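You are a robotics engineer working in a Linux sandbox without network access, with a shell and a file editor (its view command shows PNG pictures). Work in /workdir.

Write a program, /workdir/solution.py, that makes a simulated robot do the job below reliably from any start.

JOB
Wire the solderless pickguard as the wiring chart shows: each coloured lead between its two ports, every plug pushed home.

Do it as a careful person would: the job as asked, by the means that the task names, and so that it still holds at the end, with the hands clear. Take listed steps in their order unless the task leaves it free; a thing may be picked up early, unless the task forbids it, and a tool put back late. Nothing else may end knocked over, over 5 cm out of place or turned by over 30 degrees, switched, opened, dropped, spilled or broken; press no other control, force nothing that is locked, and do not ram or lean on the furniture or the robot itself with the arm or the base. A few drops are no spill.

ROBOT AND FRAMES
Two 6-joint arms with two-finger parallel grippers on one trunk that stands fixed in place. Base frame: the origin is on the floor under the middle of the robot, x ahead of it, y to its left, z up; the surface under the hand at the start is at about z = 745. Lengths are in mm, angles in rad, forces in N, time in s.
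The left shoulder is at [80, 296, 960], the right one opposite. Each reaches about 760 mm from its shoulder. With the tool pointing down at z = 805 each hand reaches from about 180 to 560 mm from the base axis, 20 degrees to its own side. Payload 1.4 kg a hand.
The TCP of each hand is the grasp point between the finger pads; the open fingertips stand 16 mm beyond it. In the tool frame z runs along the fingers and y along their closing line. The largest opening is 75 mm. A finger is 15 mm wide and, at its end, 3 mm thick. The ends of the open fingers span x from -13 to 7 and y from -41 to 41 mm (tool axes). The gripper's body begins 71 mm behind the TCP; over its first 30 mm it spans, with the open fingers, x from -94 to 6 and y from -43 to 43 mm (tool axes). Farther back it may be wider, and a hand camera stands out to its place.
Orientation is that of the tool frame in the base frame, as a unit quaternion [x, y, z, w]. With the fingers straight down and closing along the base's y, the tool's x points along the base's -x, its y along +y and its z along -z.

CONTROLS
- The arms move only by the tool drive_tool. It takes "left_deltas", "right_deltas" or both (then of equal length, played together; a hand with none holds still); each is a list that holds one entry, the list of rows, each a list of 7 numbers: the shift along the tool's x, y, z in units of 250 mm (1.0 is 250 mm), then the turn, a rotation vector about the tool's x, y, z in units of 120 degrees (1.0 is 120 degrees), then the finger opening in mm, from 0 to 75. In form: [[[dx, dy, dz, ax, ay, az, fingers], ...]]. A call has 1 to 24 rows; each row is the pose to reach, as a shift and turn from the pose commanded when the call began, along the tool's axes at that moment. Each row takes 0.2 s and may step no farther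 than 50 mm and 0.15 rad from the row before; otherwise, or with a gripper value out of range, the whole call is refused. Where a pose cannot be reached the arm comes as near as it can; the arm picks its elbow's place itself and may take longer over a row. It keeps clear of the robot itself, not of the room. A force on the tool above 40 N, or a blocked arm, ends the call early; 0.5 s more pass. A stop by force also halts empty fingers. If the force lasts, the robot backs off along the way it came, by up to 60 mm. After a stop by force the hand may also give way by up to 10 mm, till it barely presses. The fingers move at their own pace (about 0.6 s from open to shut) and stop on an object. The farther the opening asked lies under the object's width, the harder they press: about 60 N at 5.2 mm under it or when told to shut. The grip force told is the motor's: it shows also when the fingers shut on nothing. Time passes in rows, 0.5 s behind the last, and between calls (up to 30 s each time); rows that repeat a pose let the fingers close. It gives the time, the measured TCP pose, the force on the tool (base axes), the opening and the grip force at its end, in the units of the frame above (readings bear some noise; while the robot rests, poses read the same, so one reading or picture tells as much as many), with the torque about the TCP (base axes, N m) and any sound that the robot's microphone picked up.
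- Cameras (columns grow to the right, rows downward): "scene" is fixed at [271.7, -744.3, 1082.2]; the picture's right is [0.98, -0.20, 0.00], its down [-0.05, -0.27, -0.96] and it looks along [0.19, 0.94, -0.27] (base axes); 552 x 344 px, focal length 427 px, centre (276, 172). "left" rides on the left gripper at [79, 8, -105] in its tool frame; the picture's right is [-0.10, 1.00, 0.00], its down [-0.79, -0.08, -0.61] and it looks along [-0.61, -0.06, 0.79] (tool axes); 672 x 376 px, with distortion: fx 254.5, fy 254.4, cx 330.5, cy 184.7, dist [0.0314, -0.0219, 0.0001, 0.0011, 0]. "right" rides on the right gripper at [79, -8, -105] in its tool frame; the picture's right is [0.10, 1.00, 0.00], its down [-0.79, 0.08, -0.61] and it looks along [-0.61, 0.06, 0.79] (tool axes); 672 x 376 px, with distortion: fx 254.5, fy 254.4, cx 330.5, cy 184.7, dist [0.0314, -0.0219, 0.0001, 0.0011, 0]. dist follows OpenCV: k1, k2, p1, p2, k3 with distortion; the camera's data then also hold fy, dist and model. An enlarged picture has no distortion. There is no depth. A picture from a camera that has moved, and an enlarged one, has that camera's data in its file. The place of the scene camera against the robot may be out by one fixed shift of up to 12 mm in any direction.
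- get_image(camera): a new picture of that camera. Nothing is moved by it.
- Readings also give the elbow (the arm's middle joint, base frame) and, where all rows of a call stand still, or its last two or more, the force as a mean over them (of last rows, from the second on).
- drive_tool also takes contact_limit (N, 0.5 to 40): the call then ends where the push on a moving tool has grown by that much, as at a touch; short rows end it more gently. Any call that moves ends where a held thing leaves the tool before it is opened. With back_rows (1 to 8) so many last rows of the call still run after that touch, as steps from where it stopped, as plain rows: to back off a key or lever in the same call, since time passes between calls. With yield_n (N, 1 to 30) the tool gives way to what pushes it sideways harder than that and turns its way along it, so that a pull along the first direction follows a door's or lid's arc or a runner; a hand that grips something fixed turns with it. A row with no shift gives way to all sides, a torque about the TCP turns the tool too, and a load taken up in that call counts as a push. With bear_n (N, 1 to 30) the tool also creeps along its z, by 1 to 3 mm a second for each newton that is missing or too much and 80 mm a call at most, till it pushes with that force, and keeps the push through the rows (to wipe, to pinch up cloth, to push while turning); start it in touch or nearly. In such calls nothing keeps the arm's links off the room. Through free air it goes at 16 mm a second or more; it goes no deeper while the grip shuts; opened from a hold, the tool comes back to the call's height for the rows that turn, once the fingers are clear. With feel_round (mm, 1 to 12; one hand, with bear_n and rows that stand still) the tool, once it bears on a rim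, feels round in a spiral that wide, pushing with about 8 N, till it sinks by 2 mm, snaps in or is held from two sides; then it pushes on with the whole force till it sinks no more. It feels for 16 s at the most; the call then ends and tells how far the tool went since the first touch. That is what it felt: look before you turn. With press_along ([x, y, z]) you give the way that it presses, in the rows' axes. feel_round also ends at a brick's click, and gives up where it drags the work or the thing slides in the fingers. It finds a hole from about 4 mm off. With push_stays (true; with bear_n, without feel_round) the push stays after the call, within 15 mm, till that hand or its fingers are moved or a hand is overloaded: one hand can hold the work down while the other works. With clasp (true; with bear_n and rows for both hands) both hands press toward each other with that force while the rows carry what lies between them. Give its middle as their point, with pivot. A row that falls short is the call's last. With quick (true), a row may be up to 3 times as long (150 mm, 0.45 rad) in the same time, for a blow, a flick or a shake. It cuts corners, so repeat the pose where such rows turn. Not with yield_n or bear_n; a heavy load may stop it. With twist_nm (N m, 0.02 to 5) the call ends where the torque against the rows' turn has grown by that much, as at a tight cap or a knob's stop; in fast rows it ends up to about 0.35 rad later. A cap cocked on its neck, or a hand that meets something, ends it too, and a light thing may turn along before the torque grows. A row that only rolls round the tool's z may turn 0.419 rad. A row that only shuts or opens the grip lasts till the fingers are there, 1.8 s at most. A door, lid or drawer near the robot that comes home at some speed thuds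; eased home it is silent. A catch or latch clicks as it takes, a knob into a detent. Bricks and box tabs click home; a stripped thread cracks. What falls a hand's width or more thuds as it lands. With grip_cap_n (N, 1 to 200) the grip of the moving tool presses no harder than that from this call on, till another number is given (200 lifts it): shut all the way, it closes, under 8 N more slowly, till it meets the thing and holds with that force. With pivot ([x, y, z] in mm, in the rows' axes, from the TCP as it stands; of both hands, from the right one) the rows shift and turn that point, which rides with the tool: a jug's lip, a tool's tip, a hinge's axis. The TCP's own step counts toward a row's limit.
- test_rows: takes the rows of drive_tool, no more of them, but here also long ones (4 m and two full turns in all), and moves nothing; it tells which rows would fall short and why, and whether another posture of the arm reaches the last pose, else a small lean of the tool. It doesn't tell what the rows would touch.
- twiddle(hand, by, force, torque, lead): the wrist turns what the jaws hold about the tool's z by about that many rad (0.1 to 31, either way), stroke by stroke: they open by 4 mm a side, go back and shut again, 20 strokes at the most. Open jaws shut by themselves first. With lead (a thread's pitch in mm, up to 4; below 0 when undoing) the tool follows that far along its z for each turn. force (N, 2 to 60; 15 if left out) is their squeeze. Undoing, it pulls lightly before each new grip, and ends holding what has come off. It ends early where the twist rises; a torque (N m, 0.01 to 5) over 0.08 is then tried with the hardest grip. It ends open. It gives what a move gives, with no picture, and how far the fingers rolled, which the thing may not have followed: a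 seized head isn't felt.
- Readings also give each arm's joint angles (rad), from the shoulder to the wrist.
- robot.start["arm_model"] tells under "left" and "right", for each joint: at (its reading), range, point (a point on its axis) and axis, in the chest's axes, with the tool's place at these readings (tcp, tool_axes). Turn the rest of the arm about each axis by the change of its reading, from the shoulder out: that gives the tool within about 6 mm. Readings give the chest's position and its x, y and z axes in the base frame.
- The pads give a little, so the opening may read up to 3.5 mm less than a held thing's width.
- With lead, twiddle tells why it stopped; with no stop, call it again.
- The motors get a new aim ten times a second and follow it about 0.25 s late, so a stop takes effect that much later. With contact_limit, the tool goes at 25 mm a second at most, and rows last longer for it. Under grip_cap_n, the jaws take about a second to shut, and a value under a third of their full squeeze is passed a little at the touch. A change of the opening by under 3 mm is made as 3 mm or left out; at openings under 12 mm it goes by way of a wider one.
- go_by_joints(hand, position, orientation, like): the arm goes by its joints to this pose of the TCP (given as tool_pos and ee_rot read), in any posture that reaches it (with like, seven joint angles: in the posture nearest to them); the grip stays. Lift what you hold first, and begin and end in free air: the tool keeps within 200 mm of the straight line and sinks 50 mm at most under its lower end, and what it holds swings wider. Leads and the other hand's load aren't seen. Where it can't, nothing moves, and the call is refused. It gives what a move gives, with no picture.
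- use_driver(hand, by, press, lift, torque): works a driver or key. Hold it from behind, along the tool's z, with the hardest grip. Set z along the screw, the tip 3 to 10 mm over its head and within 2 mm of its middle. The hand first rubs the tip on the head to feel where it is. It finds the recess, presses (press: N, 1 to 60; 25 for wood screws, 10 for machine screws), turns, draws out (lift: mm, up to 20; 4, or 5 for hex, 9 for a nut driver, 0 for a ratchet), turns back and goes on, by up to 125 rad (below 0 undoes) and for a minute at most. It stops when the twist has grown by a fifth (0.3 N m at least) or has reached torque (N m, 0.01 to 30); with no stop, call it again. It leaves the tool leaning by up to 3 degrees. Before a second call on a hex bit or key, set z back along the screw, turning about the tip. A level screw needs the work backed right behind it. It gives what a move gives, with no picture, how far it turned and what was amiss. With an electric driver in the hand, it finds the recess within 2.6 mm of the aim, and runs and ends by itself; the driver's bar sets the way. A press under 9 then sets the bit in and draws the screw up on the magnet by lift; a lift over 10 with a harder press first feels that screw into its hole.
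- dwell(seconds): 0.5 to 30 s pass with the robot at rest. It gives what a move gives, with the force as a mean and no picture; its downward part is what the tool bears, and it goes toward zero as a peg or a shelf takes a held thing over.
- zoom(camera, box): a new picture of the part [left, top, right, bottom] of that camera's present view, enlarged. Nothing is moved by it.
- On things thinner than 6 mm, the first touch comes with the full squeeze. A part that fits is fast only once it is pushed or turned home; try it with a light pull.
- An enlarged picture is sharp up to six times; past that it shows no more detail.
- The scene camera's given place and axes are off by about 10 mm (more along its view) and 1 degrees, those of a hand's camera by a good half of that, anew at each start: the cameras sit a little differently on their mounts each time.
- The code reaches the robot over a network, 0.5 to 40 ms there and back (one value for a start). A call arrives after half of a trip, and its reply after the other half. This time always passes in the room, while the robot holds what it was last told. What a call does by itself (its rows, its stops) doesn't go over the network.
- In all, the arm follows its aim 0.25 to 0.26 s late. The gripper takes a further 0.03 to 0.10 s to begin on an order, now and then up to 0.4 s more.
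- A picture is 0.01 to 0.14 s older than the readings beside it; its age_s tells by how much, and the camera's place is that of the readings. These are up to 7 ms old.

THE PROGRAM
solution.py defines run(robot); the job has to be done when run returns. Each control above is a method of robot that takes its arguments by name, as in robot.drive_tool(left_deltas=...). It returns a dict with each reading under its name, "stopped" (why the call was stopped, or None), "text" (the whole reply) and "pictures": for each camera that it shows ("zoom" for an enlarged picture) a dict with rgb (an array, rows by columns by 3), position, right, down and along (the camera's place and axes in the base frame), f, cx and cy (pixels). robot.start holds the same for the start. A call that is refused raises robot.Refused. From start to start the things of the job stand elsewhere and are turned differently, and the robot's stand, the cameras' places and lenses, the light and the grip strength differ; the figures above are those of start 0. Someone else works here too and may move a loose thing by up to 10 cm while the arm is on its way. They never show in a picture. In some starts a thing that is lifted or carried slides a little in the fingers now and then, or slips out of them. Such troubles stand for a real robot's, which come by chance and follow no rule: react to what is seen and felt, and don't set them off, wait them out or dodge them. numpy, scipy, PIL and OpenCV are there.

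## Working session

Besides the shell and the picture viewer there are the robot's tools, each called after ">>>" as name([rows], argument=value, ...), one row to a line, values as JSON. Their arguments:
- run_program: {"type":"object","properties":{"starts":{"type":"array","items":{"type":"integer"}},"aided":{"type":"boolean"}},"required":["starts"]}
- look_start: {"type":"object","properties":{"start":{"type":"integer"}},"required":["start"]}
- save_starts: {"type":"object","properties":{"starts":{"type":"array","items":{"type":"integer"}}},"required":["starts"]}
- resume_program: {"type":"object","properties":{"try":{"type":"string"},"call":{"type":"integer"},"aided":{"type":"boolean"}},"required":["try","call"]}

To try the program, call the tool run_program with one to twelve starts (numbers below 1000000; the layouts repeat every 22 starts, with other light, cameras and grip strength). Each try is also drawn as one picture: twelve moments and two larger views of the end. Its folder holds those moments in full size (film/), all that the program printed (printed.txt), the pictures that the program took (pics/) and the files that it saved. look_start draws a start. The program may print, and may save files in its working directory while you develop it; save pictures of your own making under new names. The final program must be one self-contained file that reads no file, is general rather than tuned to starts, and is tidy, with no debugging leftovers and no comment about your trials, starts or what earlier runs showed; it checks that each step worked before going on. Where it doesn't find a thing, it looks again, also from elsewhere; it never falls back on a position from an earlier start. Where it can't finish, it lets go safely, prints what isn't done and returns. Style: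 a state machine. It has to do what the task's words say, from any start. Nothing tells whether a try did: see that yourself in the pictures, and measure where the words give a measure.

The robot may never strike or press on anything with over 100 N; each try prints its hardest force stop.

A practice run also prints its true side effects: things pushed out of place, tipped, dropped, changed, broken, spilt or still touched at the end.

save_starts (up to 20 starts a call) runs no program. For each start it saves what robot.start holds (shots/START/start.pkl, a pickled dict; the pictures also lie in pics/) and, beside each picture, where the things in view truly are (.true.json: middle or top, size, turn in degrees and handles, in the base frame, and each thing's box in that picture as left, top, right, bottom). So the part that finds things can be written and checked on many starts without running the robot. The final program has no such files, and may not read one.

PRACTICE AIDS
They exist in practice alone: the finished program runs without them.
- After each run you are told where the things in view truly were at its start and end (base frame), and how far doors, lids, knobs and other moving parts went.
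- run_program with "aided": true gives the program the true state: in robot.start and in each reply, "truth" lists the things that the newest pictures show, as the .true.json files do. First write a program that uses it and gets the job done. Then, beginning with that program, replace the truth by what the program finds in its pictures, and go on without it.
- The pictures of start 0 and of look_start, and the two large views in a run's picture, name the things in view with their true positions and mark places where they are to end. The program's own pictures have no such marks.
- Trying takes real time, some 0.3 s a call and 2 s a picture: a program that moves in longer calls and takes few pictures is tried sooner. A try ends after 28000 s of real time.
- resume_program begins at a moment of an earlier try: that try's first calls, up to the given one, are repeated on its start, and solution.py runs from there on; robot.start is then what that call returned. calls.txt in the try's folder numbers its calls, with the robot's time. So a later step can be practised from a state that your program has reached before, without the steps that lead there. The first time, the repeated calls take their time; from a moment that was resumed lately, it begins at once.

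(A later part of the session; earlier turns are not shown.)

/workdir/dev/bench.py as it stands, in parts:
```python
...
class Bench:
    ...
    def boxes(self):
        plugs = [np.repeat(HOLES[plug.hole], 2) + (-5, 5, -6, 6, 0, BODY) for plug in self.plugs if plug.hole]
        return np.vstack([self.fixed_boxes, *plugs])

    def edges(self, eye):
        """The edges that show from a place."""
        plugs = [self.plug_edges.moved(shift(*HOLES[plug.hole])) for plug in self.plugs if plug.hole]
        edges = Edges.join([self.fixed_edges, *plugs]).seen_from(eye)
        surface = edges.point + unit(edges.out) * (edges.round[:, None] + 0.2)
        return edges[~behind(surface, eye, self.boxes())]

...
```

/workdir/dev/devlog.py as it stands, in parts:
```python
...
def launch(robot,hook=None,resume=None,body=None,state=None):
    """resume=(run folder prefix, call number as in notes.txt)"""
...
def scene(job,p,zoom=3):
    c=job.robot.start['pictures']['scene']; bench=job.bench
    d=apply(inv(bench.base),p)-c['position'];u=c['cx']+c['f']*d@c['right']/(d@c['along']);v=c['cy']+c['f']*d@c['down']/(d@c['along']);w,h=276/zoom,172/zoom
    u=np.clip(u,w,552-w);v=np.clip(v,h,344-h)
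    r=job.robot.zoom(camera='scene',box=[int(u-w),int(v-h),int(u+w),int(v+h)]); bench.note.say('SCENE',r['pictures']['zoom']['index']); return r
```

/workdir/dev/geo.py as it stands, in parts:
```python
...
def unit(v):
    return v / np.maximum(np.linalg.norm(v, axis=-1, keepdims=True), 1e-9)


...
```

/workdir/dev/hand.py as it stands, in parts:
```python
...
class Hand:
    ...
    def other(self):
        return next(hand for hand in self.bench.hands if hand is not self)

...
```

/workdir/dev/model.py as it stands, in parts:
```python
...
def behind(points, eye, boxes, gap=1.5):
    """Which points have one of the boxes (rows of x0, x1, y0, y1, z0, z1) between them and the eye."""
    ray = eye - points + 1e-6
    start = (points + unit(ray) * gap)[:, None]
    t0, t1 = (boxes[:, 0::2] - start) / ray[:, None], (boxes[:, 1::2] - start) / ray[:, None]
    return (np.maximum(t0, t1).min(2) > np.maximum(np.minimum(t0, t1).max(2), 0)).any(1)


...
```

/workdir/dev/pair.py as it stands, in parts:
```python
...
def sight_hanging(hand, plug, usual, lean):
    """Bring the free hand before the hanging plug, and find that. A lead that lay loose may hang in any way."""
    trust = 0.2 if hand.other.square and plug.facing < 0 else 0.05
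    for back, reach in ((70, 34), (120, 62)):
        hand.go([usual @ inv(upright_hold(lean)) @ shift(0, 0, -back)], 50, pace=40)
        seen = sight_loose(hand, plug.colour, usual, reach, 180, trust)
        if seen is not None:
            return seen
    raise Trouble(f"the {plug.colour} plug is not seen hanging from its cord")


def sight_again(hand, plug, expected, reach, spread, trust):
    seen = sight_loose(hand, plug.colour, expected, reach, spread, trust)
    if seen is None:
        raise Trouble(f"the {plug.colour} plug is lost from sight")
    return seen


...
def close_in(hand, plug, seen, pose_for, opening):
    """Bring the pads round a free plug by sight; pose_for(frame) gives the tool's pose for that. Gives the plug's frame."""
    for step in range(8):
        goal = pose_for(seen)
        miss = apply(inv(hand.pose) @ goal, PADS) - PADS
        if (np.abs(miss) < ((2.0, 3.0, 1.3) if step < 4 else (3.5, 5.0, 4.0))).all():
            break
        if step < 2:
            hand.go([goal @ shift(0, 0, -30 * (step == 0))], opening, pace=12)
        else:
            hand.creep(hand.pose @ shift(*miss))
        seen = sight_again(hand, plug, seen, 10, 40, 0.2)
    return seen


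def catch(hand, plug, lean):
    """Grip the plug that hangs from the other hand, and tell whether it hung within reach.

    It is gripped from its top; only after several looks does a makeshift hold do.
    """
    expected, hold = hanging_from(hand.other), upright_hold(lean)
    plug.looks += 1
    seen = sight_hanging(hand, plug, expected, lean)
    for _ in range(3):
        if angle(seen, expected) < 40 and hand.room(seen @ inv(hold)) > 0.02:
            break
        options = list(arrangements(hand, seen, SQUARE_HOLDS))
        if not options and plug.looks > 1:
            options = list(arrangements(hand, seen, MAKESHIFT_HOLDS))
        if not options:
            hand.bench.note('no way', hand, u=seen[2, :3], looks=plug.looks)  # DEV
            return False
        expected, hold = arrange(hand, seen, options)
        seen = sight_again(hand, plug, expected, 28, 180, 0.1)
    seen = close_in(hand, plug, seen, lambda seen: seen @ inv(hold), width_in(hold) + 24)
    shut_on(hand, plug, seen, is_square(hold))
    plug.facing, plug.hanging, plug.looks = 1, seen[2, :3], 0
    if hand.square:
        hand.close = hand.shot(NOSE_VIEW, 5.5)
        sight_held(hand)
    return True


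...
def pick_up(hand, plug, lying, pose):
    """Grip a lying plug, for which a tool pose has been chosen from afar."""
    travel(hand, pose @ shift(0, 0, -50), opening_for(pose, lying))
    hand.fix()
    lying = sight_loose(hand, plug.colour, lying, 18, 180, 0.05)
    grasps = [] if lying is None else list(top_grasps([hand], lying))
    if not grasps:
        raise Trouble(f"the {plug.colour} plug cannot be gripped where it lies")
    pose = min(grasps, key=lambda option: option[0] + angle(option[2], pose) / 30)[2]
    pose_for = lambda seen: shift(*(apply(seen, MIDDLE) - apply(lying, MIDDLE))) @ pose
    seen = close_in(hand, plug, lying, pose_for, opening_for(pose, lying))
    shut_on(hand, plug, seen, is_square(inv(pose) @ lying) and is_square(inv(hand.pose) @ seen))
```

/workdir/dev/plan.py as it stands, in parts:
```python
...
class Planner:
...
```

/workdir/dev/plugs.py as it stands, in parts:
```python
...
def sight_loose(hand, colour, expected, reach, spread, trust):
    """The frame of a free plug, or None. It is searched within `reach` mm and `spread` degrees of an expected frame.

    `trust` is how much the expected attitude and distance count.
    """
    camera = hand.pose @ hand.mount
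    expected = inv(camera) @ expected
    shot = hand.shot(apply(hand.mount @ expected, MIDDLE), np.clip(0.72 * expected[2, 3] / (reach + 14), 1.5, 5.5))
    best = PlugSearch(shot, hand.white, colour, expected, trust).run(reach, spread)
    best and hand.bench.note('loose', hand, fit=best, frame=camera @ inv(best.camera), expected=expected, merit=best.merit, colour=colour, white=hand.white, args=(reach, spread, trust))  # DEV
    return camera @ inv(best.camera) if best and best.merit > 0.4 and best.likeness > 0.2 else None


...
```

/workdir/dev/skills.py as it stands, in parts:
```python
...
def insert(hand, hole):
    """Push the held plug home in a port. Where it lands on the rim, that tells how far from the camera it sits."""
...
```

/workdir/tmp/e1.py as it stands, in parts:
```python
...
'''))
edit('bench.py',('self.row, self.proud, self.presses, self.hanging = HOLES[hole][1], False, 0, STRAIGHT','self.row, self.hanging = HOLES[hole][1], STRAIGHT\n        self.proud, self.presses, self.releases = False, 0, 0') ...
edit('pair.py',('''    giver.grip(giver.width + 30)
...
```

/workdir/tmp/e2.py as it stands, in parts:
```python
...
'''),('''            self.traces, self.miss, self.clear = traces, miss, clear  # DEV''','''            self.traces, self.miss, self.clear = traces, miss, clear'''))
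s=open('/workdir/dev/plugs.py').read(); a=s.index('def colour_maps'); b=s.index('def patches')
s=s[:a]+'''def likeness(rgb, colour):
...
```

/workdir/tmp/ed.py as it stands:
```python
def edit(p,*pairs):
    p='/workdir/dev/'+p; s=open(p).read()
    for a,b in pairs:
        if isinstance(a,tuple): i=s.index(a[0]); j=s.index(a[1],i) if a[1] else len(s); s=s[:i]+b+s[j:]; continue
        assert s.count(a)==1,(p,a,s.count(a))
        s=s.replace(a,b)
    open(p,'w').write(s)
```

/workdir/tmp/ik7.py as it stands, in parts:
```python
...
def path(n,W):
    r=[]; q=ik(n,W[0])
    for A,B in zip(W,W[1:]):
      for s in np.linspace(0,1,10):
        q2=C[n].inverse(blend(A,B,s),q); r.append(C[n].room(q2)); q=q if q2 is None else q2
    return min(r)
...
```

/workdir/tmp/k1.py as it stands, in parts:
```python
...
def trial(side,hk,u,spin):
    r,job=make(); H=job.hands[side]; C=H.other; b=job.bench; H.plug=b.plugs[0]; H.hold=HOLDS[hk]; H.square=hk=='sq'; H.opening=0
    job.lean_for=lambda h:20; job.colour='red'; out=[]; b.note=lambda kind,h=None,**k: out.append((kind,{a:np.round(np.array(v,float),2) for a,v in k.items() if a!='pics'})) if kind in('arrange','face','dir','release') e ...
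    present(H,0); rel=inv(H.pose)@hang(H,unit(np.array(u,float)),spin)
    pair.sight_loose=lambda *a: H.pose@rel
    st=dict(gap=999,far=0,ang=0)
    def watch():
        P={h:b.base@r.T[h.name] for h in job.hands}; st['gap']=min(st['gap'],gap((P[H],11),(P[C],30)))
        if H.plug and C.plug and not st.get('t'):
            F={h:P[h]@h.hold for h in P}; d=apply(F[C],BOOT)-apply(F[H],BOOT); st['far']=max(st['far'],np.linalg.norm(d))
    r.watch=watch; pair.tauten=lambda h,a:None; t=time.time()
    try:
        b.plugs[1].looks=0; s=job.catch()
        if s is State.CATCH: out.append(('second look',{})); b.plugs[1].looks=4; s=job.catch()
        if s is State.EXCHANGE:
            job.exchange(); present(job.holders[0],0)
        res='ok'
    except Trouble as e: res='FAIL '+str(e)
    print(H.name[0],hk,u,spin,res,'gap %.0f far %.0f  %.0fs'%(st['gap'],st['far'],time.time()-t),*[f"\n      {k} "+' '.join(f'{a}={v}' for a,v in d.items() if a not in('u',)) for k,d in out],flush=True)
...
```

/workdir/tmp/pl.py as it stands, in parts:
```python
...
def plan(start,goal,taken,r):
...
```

View /workdir/tmp/m.png

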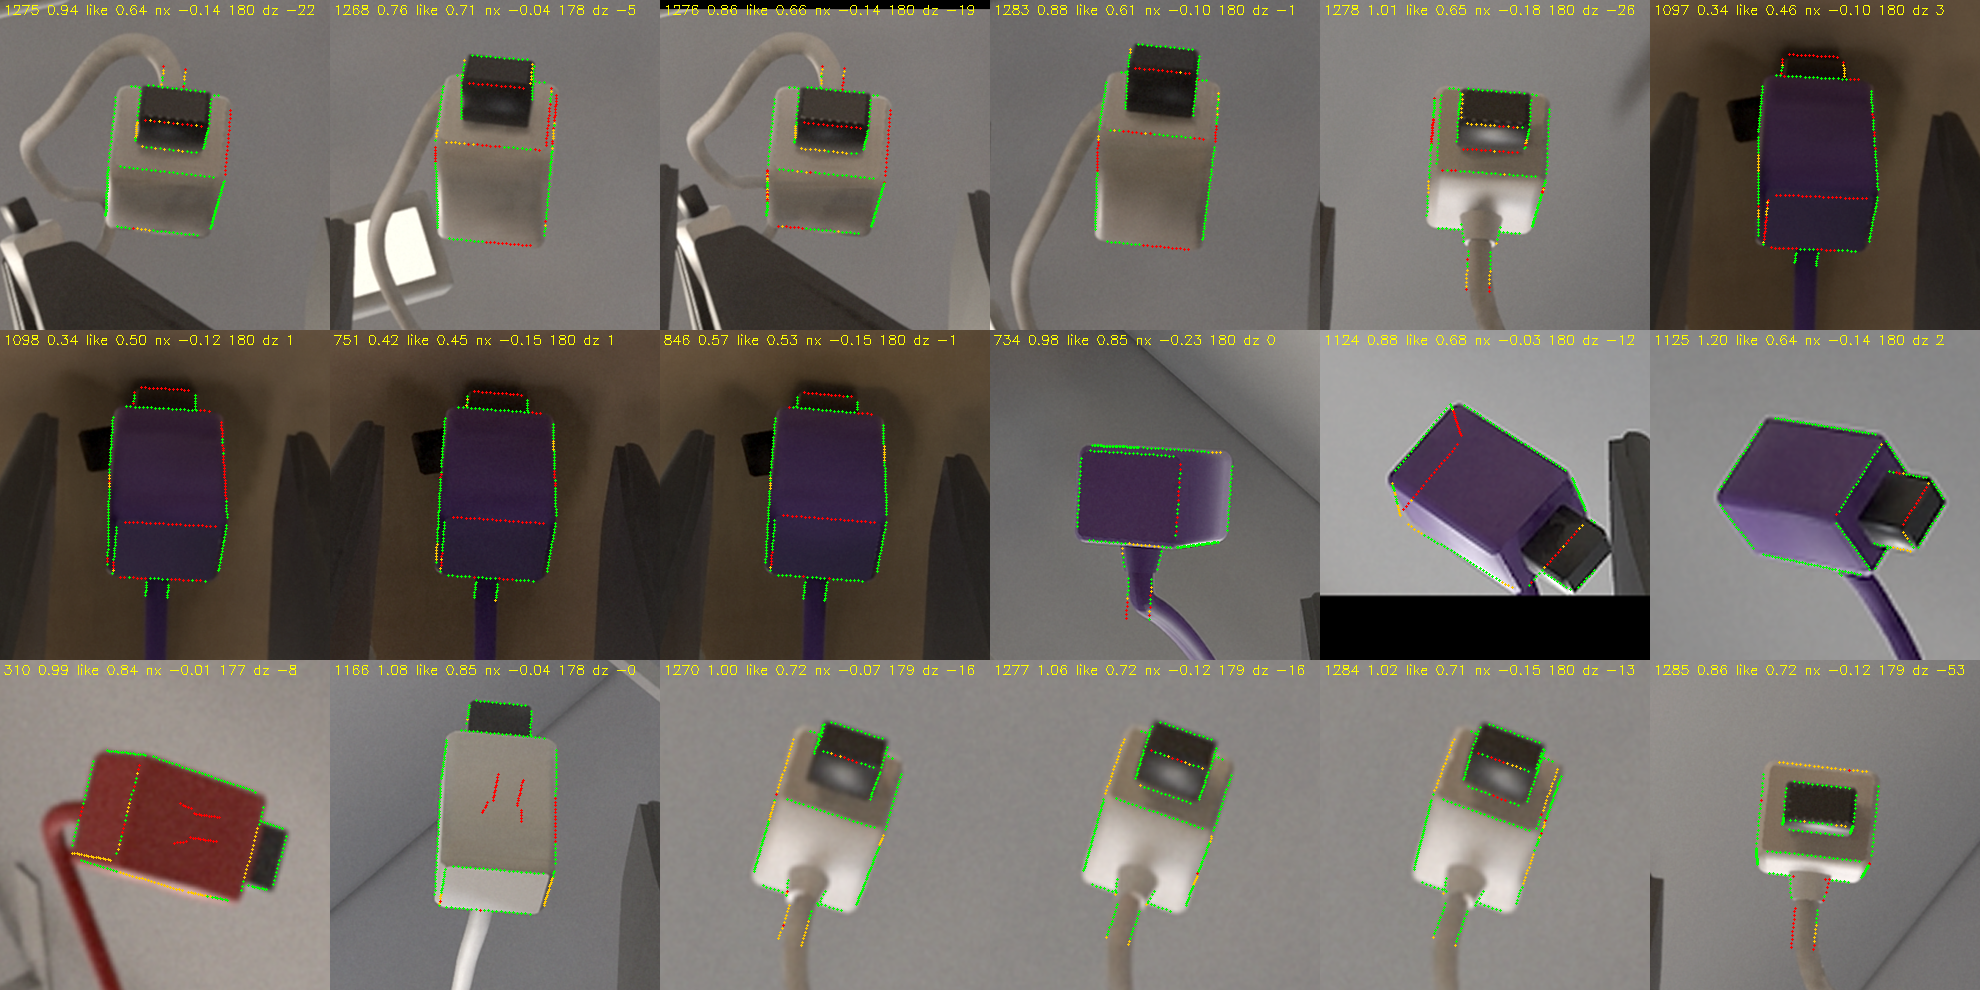

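```bash
cd /workdir && python - <<'E'
import sys; sys.path.insert(0,'/workdir/tmp')
from ed import edit
edit('plugs.py',('best.merit > 0.4 and','best.merit > 0.3 and'))
edit('pair.py',('trust = 0.2 if hand.other.square and plug.facing < 0 else 0.05','trust = 0.12 if hand.other.square and plug.facing < 0 else 0.03'),
('''        seen = sight_again(hand, plug, seen, 10, 40, 0.2)
''','''        again = sight_loose(hand, plug.colour, seen, 10, 40, 0.15) if step else sight_again(hand, plug, seen, 12, 40, 0.12)
        seen = seen if again is None else again
'''),('expected, 28, 180, 0.1)','expected, 28, 180, 0.06)'),('lying, 18, 180, 0.05)','lying, 18, 180, 0.03)'))
edit('bench.py',('''        surface = edges.point + unit(edges.out) * (edges.round[:, None] + 0.2)
        return edges[~behind(surface, eye, self.boxes())]''','''        return edges[~behind(edges.surface + 0.2 * unit(edges.out), eye, self.boxes())]'''))
E
cat > solution.py <<'E'
import sys; sys.path.insert(0,'/workdir/dev')
from devlog import *
import plan; plan.Planner.order=lambda s: ['purple'] if s.to_base[0,3]<395 else ['red']
def hook(kind,job,state):
    if kind=='trouble':
        scene(job,(0,0,200),1.0)
        if sum(job.setbacks.values())>=6: raise StopIteration
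def run(robot): launch(robot,hook)
E
cd tmp; sed -i "s/r,job=make(); H=/r,job=make(); H=/; s/kind in('arrange','face','dir','release')/kind in('arrange','face','spread','release')/" k1.py; (OMP_NUM_THREADS=1 timeout 1500 python k1.py > k1.log 2>&1 &)
```

```text
(no output)
```

>>> run_program(starts=[116,138,160,182,123,145,167,189])

```text
start 116: the program ran to its end; ended at 375 s after 176 calls; force stops 0; side effects: none; picture: runs/037_start116/film.png
truly, at the start (base frame, mm): white lead middle [420.0, 326.0, 759.0]; white plug middle [340.0, 326.0, 758.0], turned 0.0 degrees; white plug middle [500.0, 326.0, 758.0], turned 180.0 degrees; yellow lead middle [420.0, 250.0, 759.0]; yellow plug middle [340.0, 250.0, 758.0], turned 0.0 degrees; yellow plug middle [500.0, 250.0, 758.0], turned 180.0 degrees; red lead middle [420.0, 377.0, 760.0]; red plug middle [350.0, 395.0, 745.0], turned -165.0 degrees; red plug middle [500.0, 364.0, 759.0], turned 180.0 degrees; blue lead middle [420.0, 288.0, 759.0]; blue plug middle [340.0, 288.0, 758.0], turned 0.0 degrees; blue plug middle [500.0, 288.0, 758.0], turned 180.0 degrees; green lead middle [420.0, -236.0, 759.0]; green plug middle [340.0, -236.0, 758.0], turned 0.0 degrees; green plug middle [500.0, -236.0, 758.0], turned 180.0 degrees; orange lead middle [420.0, -160.0, 759.0]
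truly, at the end (base frame, mm): white lead middle [420.0, 326.0, 759.0]; white plug middle [340.0, 326.0, 758.0], turned 0.0 degrees; white plug middle [500.0, 326.0, 758.0], turned 180.0 degrees; yellow lead middle [420.0, 250.0, 759.0]; yellow plug middle [340.0, 250.0, 758.0], turned 0.0 degrees; yellow plug middle [500.0, 250.0, 758.0], turned 180.0 degrees; red lead middle [444.0, 59.0, 800.0]; red plug middle [440.0, 19.0, 801.0], turned 1.0 degrees; red plug middle [383.0, 88.0, 801.0], turned 0.0 degrees; blue lead middle [420.0, 288.0, 759.0]; blue plug middle [340.0, 288.0, 758.0], turned 0.0 degrees; blue plug middle [500.0, 288.0, 758.0], turned 180.0 degrees; green lead middle [420.0, -236.0, 759.0]; green plug middle [340.0, -236.0, 758.0], turned 0.0 degrees; green plug middle [500.0, -236.0, 758.0], turned 180.0 degrees; orange lead middle [420.0, -160.0, 759.0]
the red plug is not in rack -80 +319
Not done: the white lead is not wired; the yellow lead is not wired; the blue lead is not wired; the green lead is not wired; the orange lead is not wired; the purple lead is not wired; the black lead is not wired.

start 138: the program ran to its end; ended at 370 s after 183 calls; force stops 0; side effects: none; picture: runs/037_start138/film.png
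truly, at the start (base frame, mm): white lead middle [420.0, 326.0, 759.0]; white plug middle [340.0, 326.0, 758.0], turned 0.0 degrees; white plug middle [500.0, 326.0, 758.0], turned 180.0 degrees; yellow lead middle [420.0, 250.0, 759.0]; yellow plug middle [340.0, 250.0, 758.0], turned 0.0 degrees; yellow plug middle [500.0, 250.0, 758.0], turned 180.0 degrees; red lead middle [420.0, 377.0, 760.0]; red plug middle [350.0, 395.0, 745.0], turned -165.0 degrees; red plug middle [500.0, 364.0, 759.0], turned 180.0 degrees; blue lead middle [420.0, 288.0, 759.0]; blue plug middle [340.0, 288.0, 758.0], turned 0.0 degrees; blue plug middle [500.0, 288.0, 758.0], turned 180.0 degrees; green lead middle [420.0, -236.0, 759.0]; green plug middle [340.0, -236.0, 758.0], turned 0.0 degrees; green plug middle [500.0, -236.0, 758.0], turned 180.0 degrees; orange lead middle [420.0, -160.0, 759.0]
truly, at the end (base frame, mm): white lead middle [420.0, 326.0, 759.0]; white plug middle [340.0, 326.0, 758.0], turned 0.0 degrees; white plug middle [500.0, 326.0, 758.0], turned 180.0 degrees; yellow lead middle [420.0, 250.0, 759.0]; yellow plug middle [340.0, 250.0, 758.0], turned 0.0 degrees; yellow plug middle [500.0, 250.0, 758.0], turned 180.0 degrees; red lead middle [445.0, 60.0, 802.0]; red plug middle [440.0, 19.0, 801.0], turned 1.0 degrees; red plug middle [383.0, 88.0, 801.0], turned 0.0 degrees; blue lead middle [420.0, 288.0, 759.0]; blue plug middle [340.0, 288.0, 758.0], turned 0.0 degrees; blue plug middle [500.0, 288.0, 758.0], turned 180.0 degrees; green lead middle [420.0, -236.0, 759.0]; green plug middle [340.0, -236.0, 758.0], turned 0.0 degrees; green plug middle [500.0, -236.0, 758.0], turned 180.0 degrees; orange lead middle [420.0, -160.0, 759.0]
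the red plug is not in rack -80 +319
Not done: the white lead is not wired; the yellow lead is not wired; the blue lead is not wired; the green lead is not wired; the orange lead is not wired; the purple lead is not wired; the black lead is not wired.

start 160: the program ran to its end; ended at 375 s after 174 calls; force stops 0; side effects: none; picture: runs/037_start160/film.png
truly, at the start (base frame, mm): white lead middle [420.0, 326.0, 759.0]; white plug middle [340.0, 326.0, 758.0], turned 0.0 degrees; white plug middle [500.0, 326.0, 758.0], turned 180.0 degrees; yellow lead middle [420.0, 250.0, 759.0]; yellow plug middle [340.0, 250.0, 758.0], turned 0.0 degrees; yellow plug middle [500.0, 250.0, 758.0], turned 180.0 degrees; red lead middle [420.0, 377.0, 760.0]; red plug middle [350.0, 395.0, 745.0], turned -165.0 degrees; red plug middle [500.0, 364.0, 759.0], turned 180.0 degrees; blue lead middle [420.0, 288.0, 759.0]; blue plug middle [340.0, 288.0, 758.0], turned 0.0 degrees; blue plug middle [500.0, 288.0, 758.0], turned 180.0 degrees; green lead middle [420.0, -236.0, 759.0]; green plug middle [340.0, -236.0, 758.0], turned 0.0 degrees; green plug middle [500.0, -236.0, 758.0], turned 180.0 degrees; orange lead middle [420.0, -160.0, 759.0]
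truly, at the end (base frame, mm): white lead middle [420.0, 326.0, 759.0]; white plug middle [340.0, 326.0, 758.0], turned 0.0 degrees; white plug middle [500.0, 326.0, 758.0], turned 180.0 degrees; yellow lead middle [420.0, 250.0, 759.0]; yellow plug middle [340.0, 250.0, 758.0], turned 0.0 degrees; yellow plug middle [500.0, 250.0, 758.0], turned 180.0 degrees; red lead middle [444.0, 59.0, 800.0]; red plug middle [440.0, 19.0, 801.0], turned 1.0 degrees; red plug middle [383.0, 88.0, 801.0], turned 0.0 degrees; blue lead middle [420.0, 288.0, 759.0]; blue plug middle [340.0, 288.0, 758.0], turned 0.0 degrees; blue plug middle [500.0, 288.0, 758.0], turned 180.0 degrees; green lead middle [420.0, -236.0, 759.0]; green plug middle [340.0, -236.0, 758.0], turned 0.0 degrees; green plug middle [500.0, -236.0, 758.0], turned 180.0 degrees; orange lead middle [420.0, -160.0, 759.0]
the red plug is not in rack -80 +319
Not done: the white lead is not wired; the yellow lead is not wired; the blue lead is not wired; the green lead is not wired; the orange lead is not wired; the purple lead is not wired; the black lead is not wired.

start 182: the program ran to its end; ended at 344 s after 171 calls; force stops 0; side effects: none; picture: runs/037_start182/film.png
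truly, at the start (base frame, mm): white lead middle [420.0, 326.0, 759.0]; white plug middle [340.0, 326.0, 758.0], turned 0.0 degrees; white plug middle [500.0, 326.0, 758.0], turned -180.0 degrees; yellow lead middle [420.0, 250.0, 759.0]; yellow plug middle [340.0, 250.0, 758.0], turned 0.0 degrees; yellow plug middle [500.0, 250.0, 758.0], turned -180.0 degrees; red lead middle [419.0, 377.0, 760.0]; red plug middle [350.0, 395.0, 745.0], turned -165.0 degrees; red plug middle [500.0, 364.0, 759.0], turned 180.0 degrees; blue lead middle [420.0, 288.0, 759.0]; blue plug middle [340.0, 288.0, 758.0], turned 0.0 degrees; blue plug middle [500.0, 288.0, 758.0], turned -180.0 degrees; green lead middle [420.0, -236.0, 759.0]; green plug middle [340.0, -236.0, 758.0], turned 0.0 degrees; green plug middle [500.0, -236.0, 758.0], turned -180.0 degrees; orange lead middle [420.0, -160.0, 759.0]
truly, at the end (base frame, mm): white lead middle [420.0, 326.0, 759.0]; white plug middle [340.0, 326.0, 758.0], turned 0.0 degrees; white plug middle [500.0, 326.0, 758.0], turned -180.0 degrees; yellow lead middle [420.0, 250.0, 759.0]; yellow plug middle [340.0, 250.0, 758.0], turned 0.0 degrees; yellow plug middle [500.0, 250.0, 758.0], turned -180.0 degrees; red lead middle [444.0, 60.0, 800.0]; red plug middle [440.0, 19.0, 801.0], turned 1.0 degrees; red plug middle [383.0, 88.0, 801.0], turned 0.0 degrees; blue lead middle [420.0, 288.0, 759.0]; blue plug middle [340.0, 288.0, 758.0], turned 0.0 degrees; blue plug middle [500.0, 288.0, 758.0], turned -180.0 degrees; green lead middle [420.0, -236.0, 759.0]; green plug middle [340.0, -236.0, 758.0], turned 0.0 degrees; green plug middle [500.0, -236.0, 758.0], turned -180.0 degrees; orange lead middle [420.0, -160.0,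 759.0]
the red plug is not in rack -80 +319
Not done: the white lead is not wired; the yellow lead is not wired; the blue lead is not wired; the green lead is not wired; the orange lead is not wired; the purple lead is not wired; the black lead is not wired.

start 123: the program ran to its end; ended at 463 s after 202 calls; force stops 1, the hardest at 57 N; side effects: none; picture: runs/037_start123/film.png
truly, at the start (base frame, mm): white lead middle [370.0, 326.0, 759.0]; white plug middle [290.0, 326.0, 758.0], turned 0.0 degrees; white plug middle [450.0, 326.0, 758.0], turned -180.0 degrees; yellow lead middle [370.0, 250.0, 759.0]; yellow plug middle [290.0, 250.0, 758.0], turned 0.0 degrees; yellow plug middle [450.0, 250.0, 758.0], turned -180.0 degrees; red lead middle [370.0, 364.0, 759.0]; red plug middle [290.0, 364.0, 758.0], turned 0.0 degrees; red plug middle [450.0, 364.0, 758.0], turned -180.0 degrees; blue lead middle [370.0, 288.0, 759.0]; blue plug middle [290.0, 288.0, 758.0], turned 0.0 degrees; blue plug middle [450.0, 288.0, 758.0], turned -180.0 degrees; green lead middle [370.0, -236.0, 759.0]; green plug middle [290.0, -236.0, 758.0], turned 0.0 degrees; green plug middle [450.0, -236.0, 758.0], turned -180.0 degrees; orange lead middle [370.0, -160.0, 759.0]
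truly, at the end (base frame, mm): white lead middle [370.0, 326.0, 759.0]; white plug middle [290.0, 326.0, 758.0], turned 0.0 degrees; white plug middle [450.0, 326.0, 758.0], turned -180.0 degrees; yellow lead middle [370.0, 250.0, 759.0]; yellow plug middle [290.0, 250.0, 758.0], turned 0.0 degrees; yellow plug middle [450.0, 250.0, 758.0], turned -180.0 degrees; red lead middle [370.0, 364.0, 759.0]; red plug middle [290.0, 364.0, 758.0], turned 0.0 degrees; red plug middle [450.0, 364.0, 758.0], turned -180.0 degrees; blue lead middle [370.0, 288.0, 759.0]; blue plug middle [290.0, 288.0, 758.0], turned 0.0 degrees; blue plug middle [450.0, 288.0, 758.0], turned -180.0 degrees; green lead middle [370.0, -236.0, 759.0]; green plug middle [290.0, -236.0, 758.0], turned 0.0 degrees; green plug middle [450.0, -236.0, 758.0], turned -180.0 degrees; orange lead middle [370.0, -160.0, 759.0]
the purple plug is not in rack -80 -319
the purple plug is not in rack +80 -319
EXCHANGE: stopped in row 7 (left hand): the force on the tool passed its limit at 57 N (the readings are from after the stop); the commanded pose is now the measured one
Not done: the white lead is not wired; the yellow lead is not wired; the red lead is not wired; the blue lead is not wired; the green lead is not wired; the orange lead is not wired; the black lead is not wired.

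start 145: the program ran to its end; ended at 462 s after 198 calls; force stops 0; side effects: none; picture: runs/037_start145/film.png
truly, at the start (base frame, mm): white lead middle [370.0, 326.0, 759.0]; white plug middle [290.0, 326.0, 758.0], turned 0.0 degrees; white plug middle [450.0, 326.0, 758.0], turned -180.0 degrees; yellow lead middle [370.0, 250.0, 759.0]; yellow plug middle [290.0, 250.0, 758.0], turned 0.0 degrees; yellow plug middle [450.0, 250.0, 758.0], turned -180.0 degrees; red lead middle [370.0, 364.0, 759.0]; red plug middle [290.0, 364.0, 758.0], turned 0.0 degrees; red plug middle [450.0, 364.0, 758.0], turned -180.0 degrees; blue lead middle [370.0, 288.0, 759.0]; blue plug middle [290.0, 288.0, 758.0], turned 0.0 degrees; blue plug middle [450.0, 288.0, 758.0], turned -180.0 degrees; green lead middle [370.0, -236.0, 759.0]; green plug middle [290.0, -236.0, 758.0], turned 0.0 degrees; green plug middle [450.0, -236.0, 758.0], turned -180.0 degrees; orange lead middle [370.0, -160.0, 759.0]
truly, at the end (base frame, mm): white lead middle [370.0, 326.0, 759.0]; white plug middle [290.0, 326.0, 758.0], turned 0.0 degrees; white plug middle [450.0, 326.0, 758.0], turned -180.0 degrees; yellow lead middle [370.0, 250.0, 759.0]; yellow plug middle [290.0, 250.0, 758.0], turned 0.0 degrees; yellow plug middle [450.0, 250.0, 758.0], turned -180.0 degrees; red lead middle [370.0, 364.0, 759.0]; red plug middle [290.0, 364.0, 758.0], turned 0.0 degrees; red plug middle [450.0, 364.0, 758.0], turned -180.0 degrees; blue lead middle [370.0, 288.0, 759.0]; blue plug middle [290.0, 288.0, 758.0], turned 0.0 degrees; blue plug middle [450.0, 288.0, 758.0], turned -180.0 degrees; green lead middle [370.0, -236.0, 759.0]; green plug middle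 [290.0, -236.0, 758.0], turned 0.0 degrees; green plug middle [450.0, -236.0, 758.0], turned -180.0 degrees; orange lead middle [370.0, -160.0, 759.0]
the purple plug is not in rack -80 -319
the purple plug is not in rack +80 -319
Not done: the white lead is not wired; the yellow lead is not wired; the red lead is not wired; the blue lead is not wired; the green lead is not wired; the orange lead is not wired; the black lead is not wired.

start 167: the program ran to its end; ended at 461 s after 198 calls; force stops 0; side effects: none; picture: runs/037_start167/film.png
truly, at the start (base frame, mm): white lead middle [370.0, 326.0, 759.0]; white plug middle [290.0, 326.0, 758.0], turned 0.0 degrees; white plug middle [450.0, 326.0, 758.0], turned 180.0 degrees; yellow lead middle [370.0, 250.0, 759.0]; yellow plug middle [290.0, 250.0, 758.0], turned 0.0 degrees; yellow plug middle [450.0, 250.0, 758.0], turned 180.0 degrees; red lead middle [370.0, 364.0, 759.0]; red plug middle [290.0, 364.0, 758.0], turned 0.0 degrees; red plug middle [450.0, 364.0, 758.0], turned 180.0 degrees; blue lead middle [370.0, 288.0, 759.0]; blue plug middle [290.0, 288.0, 758.0], turned 0.0 degrees; blue plug middle [450.0, 288.0, 758.0], turned 180.0 degrees; green lead middle [370.0, -236.0, 759.0]; green plug middle [290.0, -236.0, 758.0], turned 0.0 degrees; green plug middle [450.0, -236.0, 758.0], turned 180.0 degrees; orange lead middle [370.0, -160.0, 759.0]
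truly, at the end (base frame, mm): white lead middle [370.0, 326.0, 759.0]; white plug middle [290.0, 326.0, 758.0], turned 0.0 degrees; white plug middle [450.0, 326.0, 758.0], turned 180.0 degrees; yellow lead middle [370.0, 250.0, 759.0]; yellow plug middle [290.0, 250.0, 758.0], turned 0.0 degrees; yellow plug middle [450.0, 250.0, 758.0], turned 180.0 degrees; red lead middle [370.0, 364.0, 759.0]; red plug middle [290.0, 364.0, 758.0], turned 0.0 degrees; red plug middle [450.0, 364.0, 758.0], turned 180.0 degrees; blue lead middle [370.0, 288.0, 759.0]; blue plug middle [290.0, 288.0, 758.0], turned 0.0 degrees; blue plug middle [450.0, 288.0, 758.0], turned 180.0 degrees; green lead middle [370.0, -236.0, 759.0]; green plug middle [290.0, -236.0, 758.0], turned 0.0 degrees; green plug middle [450.0, -236.0, 758.0], turned 180.0 degrees; orange lead middle [370.0, -160.0, 759.0]
the purple plug is not in rack -80 -319
the purple plug is not in rack +80 -319
Not done: the white lead is not wired; the yellow lead is not wired; the red lead is not wired; the blue lead is not wired; the green lead is not wired; the orange lead is not wired; the black lead is not wired.

start 189: the program ran to its end; ended at 464 s after 195 calls; force stops 0; side effects: none; picture: runs/037_start189/film.png
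truly, at the start (base frame, mm): white lead middle [370.0, 326.0, 759.0]; white plug middle [290.0, 326.0, 758.0], turned 0.0 degrees; white plug middle [450.0, 326.0, 758.0], turned 180.0 degrees; yellow lead middle [370.0, 250.0, 759.0]; yellow plug middle [290.0, 250.0, 758.0], turned 0.0 degrees; yellow plug middle [450.0, 250.0, 758.0], turned 180.0 degrees; red lead middle [370.0, 364.0, 759.0]; red plug middle [290.0, 364.0, 758.0], turned 0.0 degrees; red plug middle [450.0, 364.0, 758.0], turned 180.0 degrees; blue lead middle [370.0, 288.0, 759.0]; blue plug middle [290.0, 288.0, 758.0], turned 0.0 degrees; blue plug middle [450.0, 288.0, 758.0], turned 180.0 degrees; green lead middle [370.0, -236.0, 759.0]; green plug middle [290.0, -236.0, 758.0], turned 0.0 degrees; green plug middle [450.0, -236.0, 758.0], turned 180.0 degrees; orange lead middle [370.0, -160.0, 759.0]
truly, at the end (base frame, mm): white lead middle [370.0, 326.0, 759.0]; white plug middle [290.0, 326.0, 758.0], turned 0.0 degrees; white plug middle [450.0, 326.0, 758.0], turned 180.0 degrees; yellow lead middle [370.0, 250.0, 759.0]; yellow plug middle [290.0, 250.0, 758.0], turned 0.0 degrees; yellow plug middle [450.0, 250.0, 758.0], turned 180.0 degrees; red lead middle [370.0, 364.0, 759.0]; red plug middle [290.0, 364.0, 758.0], turned 0.0 degrees; red plug middle [450.0, 364.0, 758.0], turned 180.0 degrees; blue lead middle [370.0, 288.0, 759.0]; blue plug middle [290.0, 288.0, 758.0], turned 0.0 degrees; blue plug middle [450.0, 288.0, 758.0], turned 180.0 degrees; green lead middle [370.0, -236.0, 759.0]; green plug middle [290.0, -236.0, 758.0], turned 0.0 degrees; green plug middle [450.0, -236.0, 758.0], turned 180.0 degrees; orange lead middle [370.0, -160.0, 759.0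]
the purple plug is not in rack -80 -319
the purple plug is not in rack +80 -319
Not done: the white lead is not wired; the yellow lead is not wired; the red lead is not wired; the blue lead is not wired; the green lead is not wired; the orange lead is not wired; the black lead is not wired.
```

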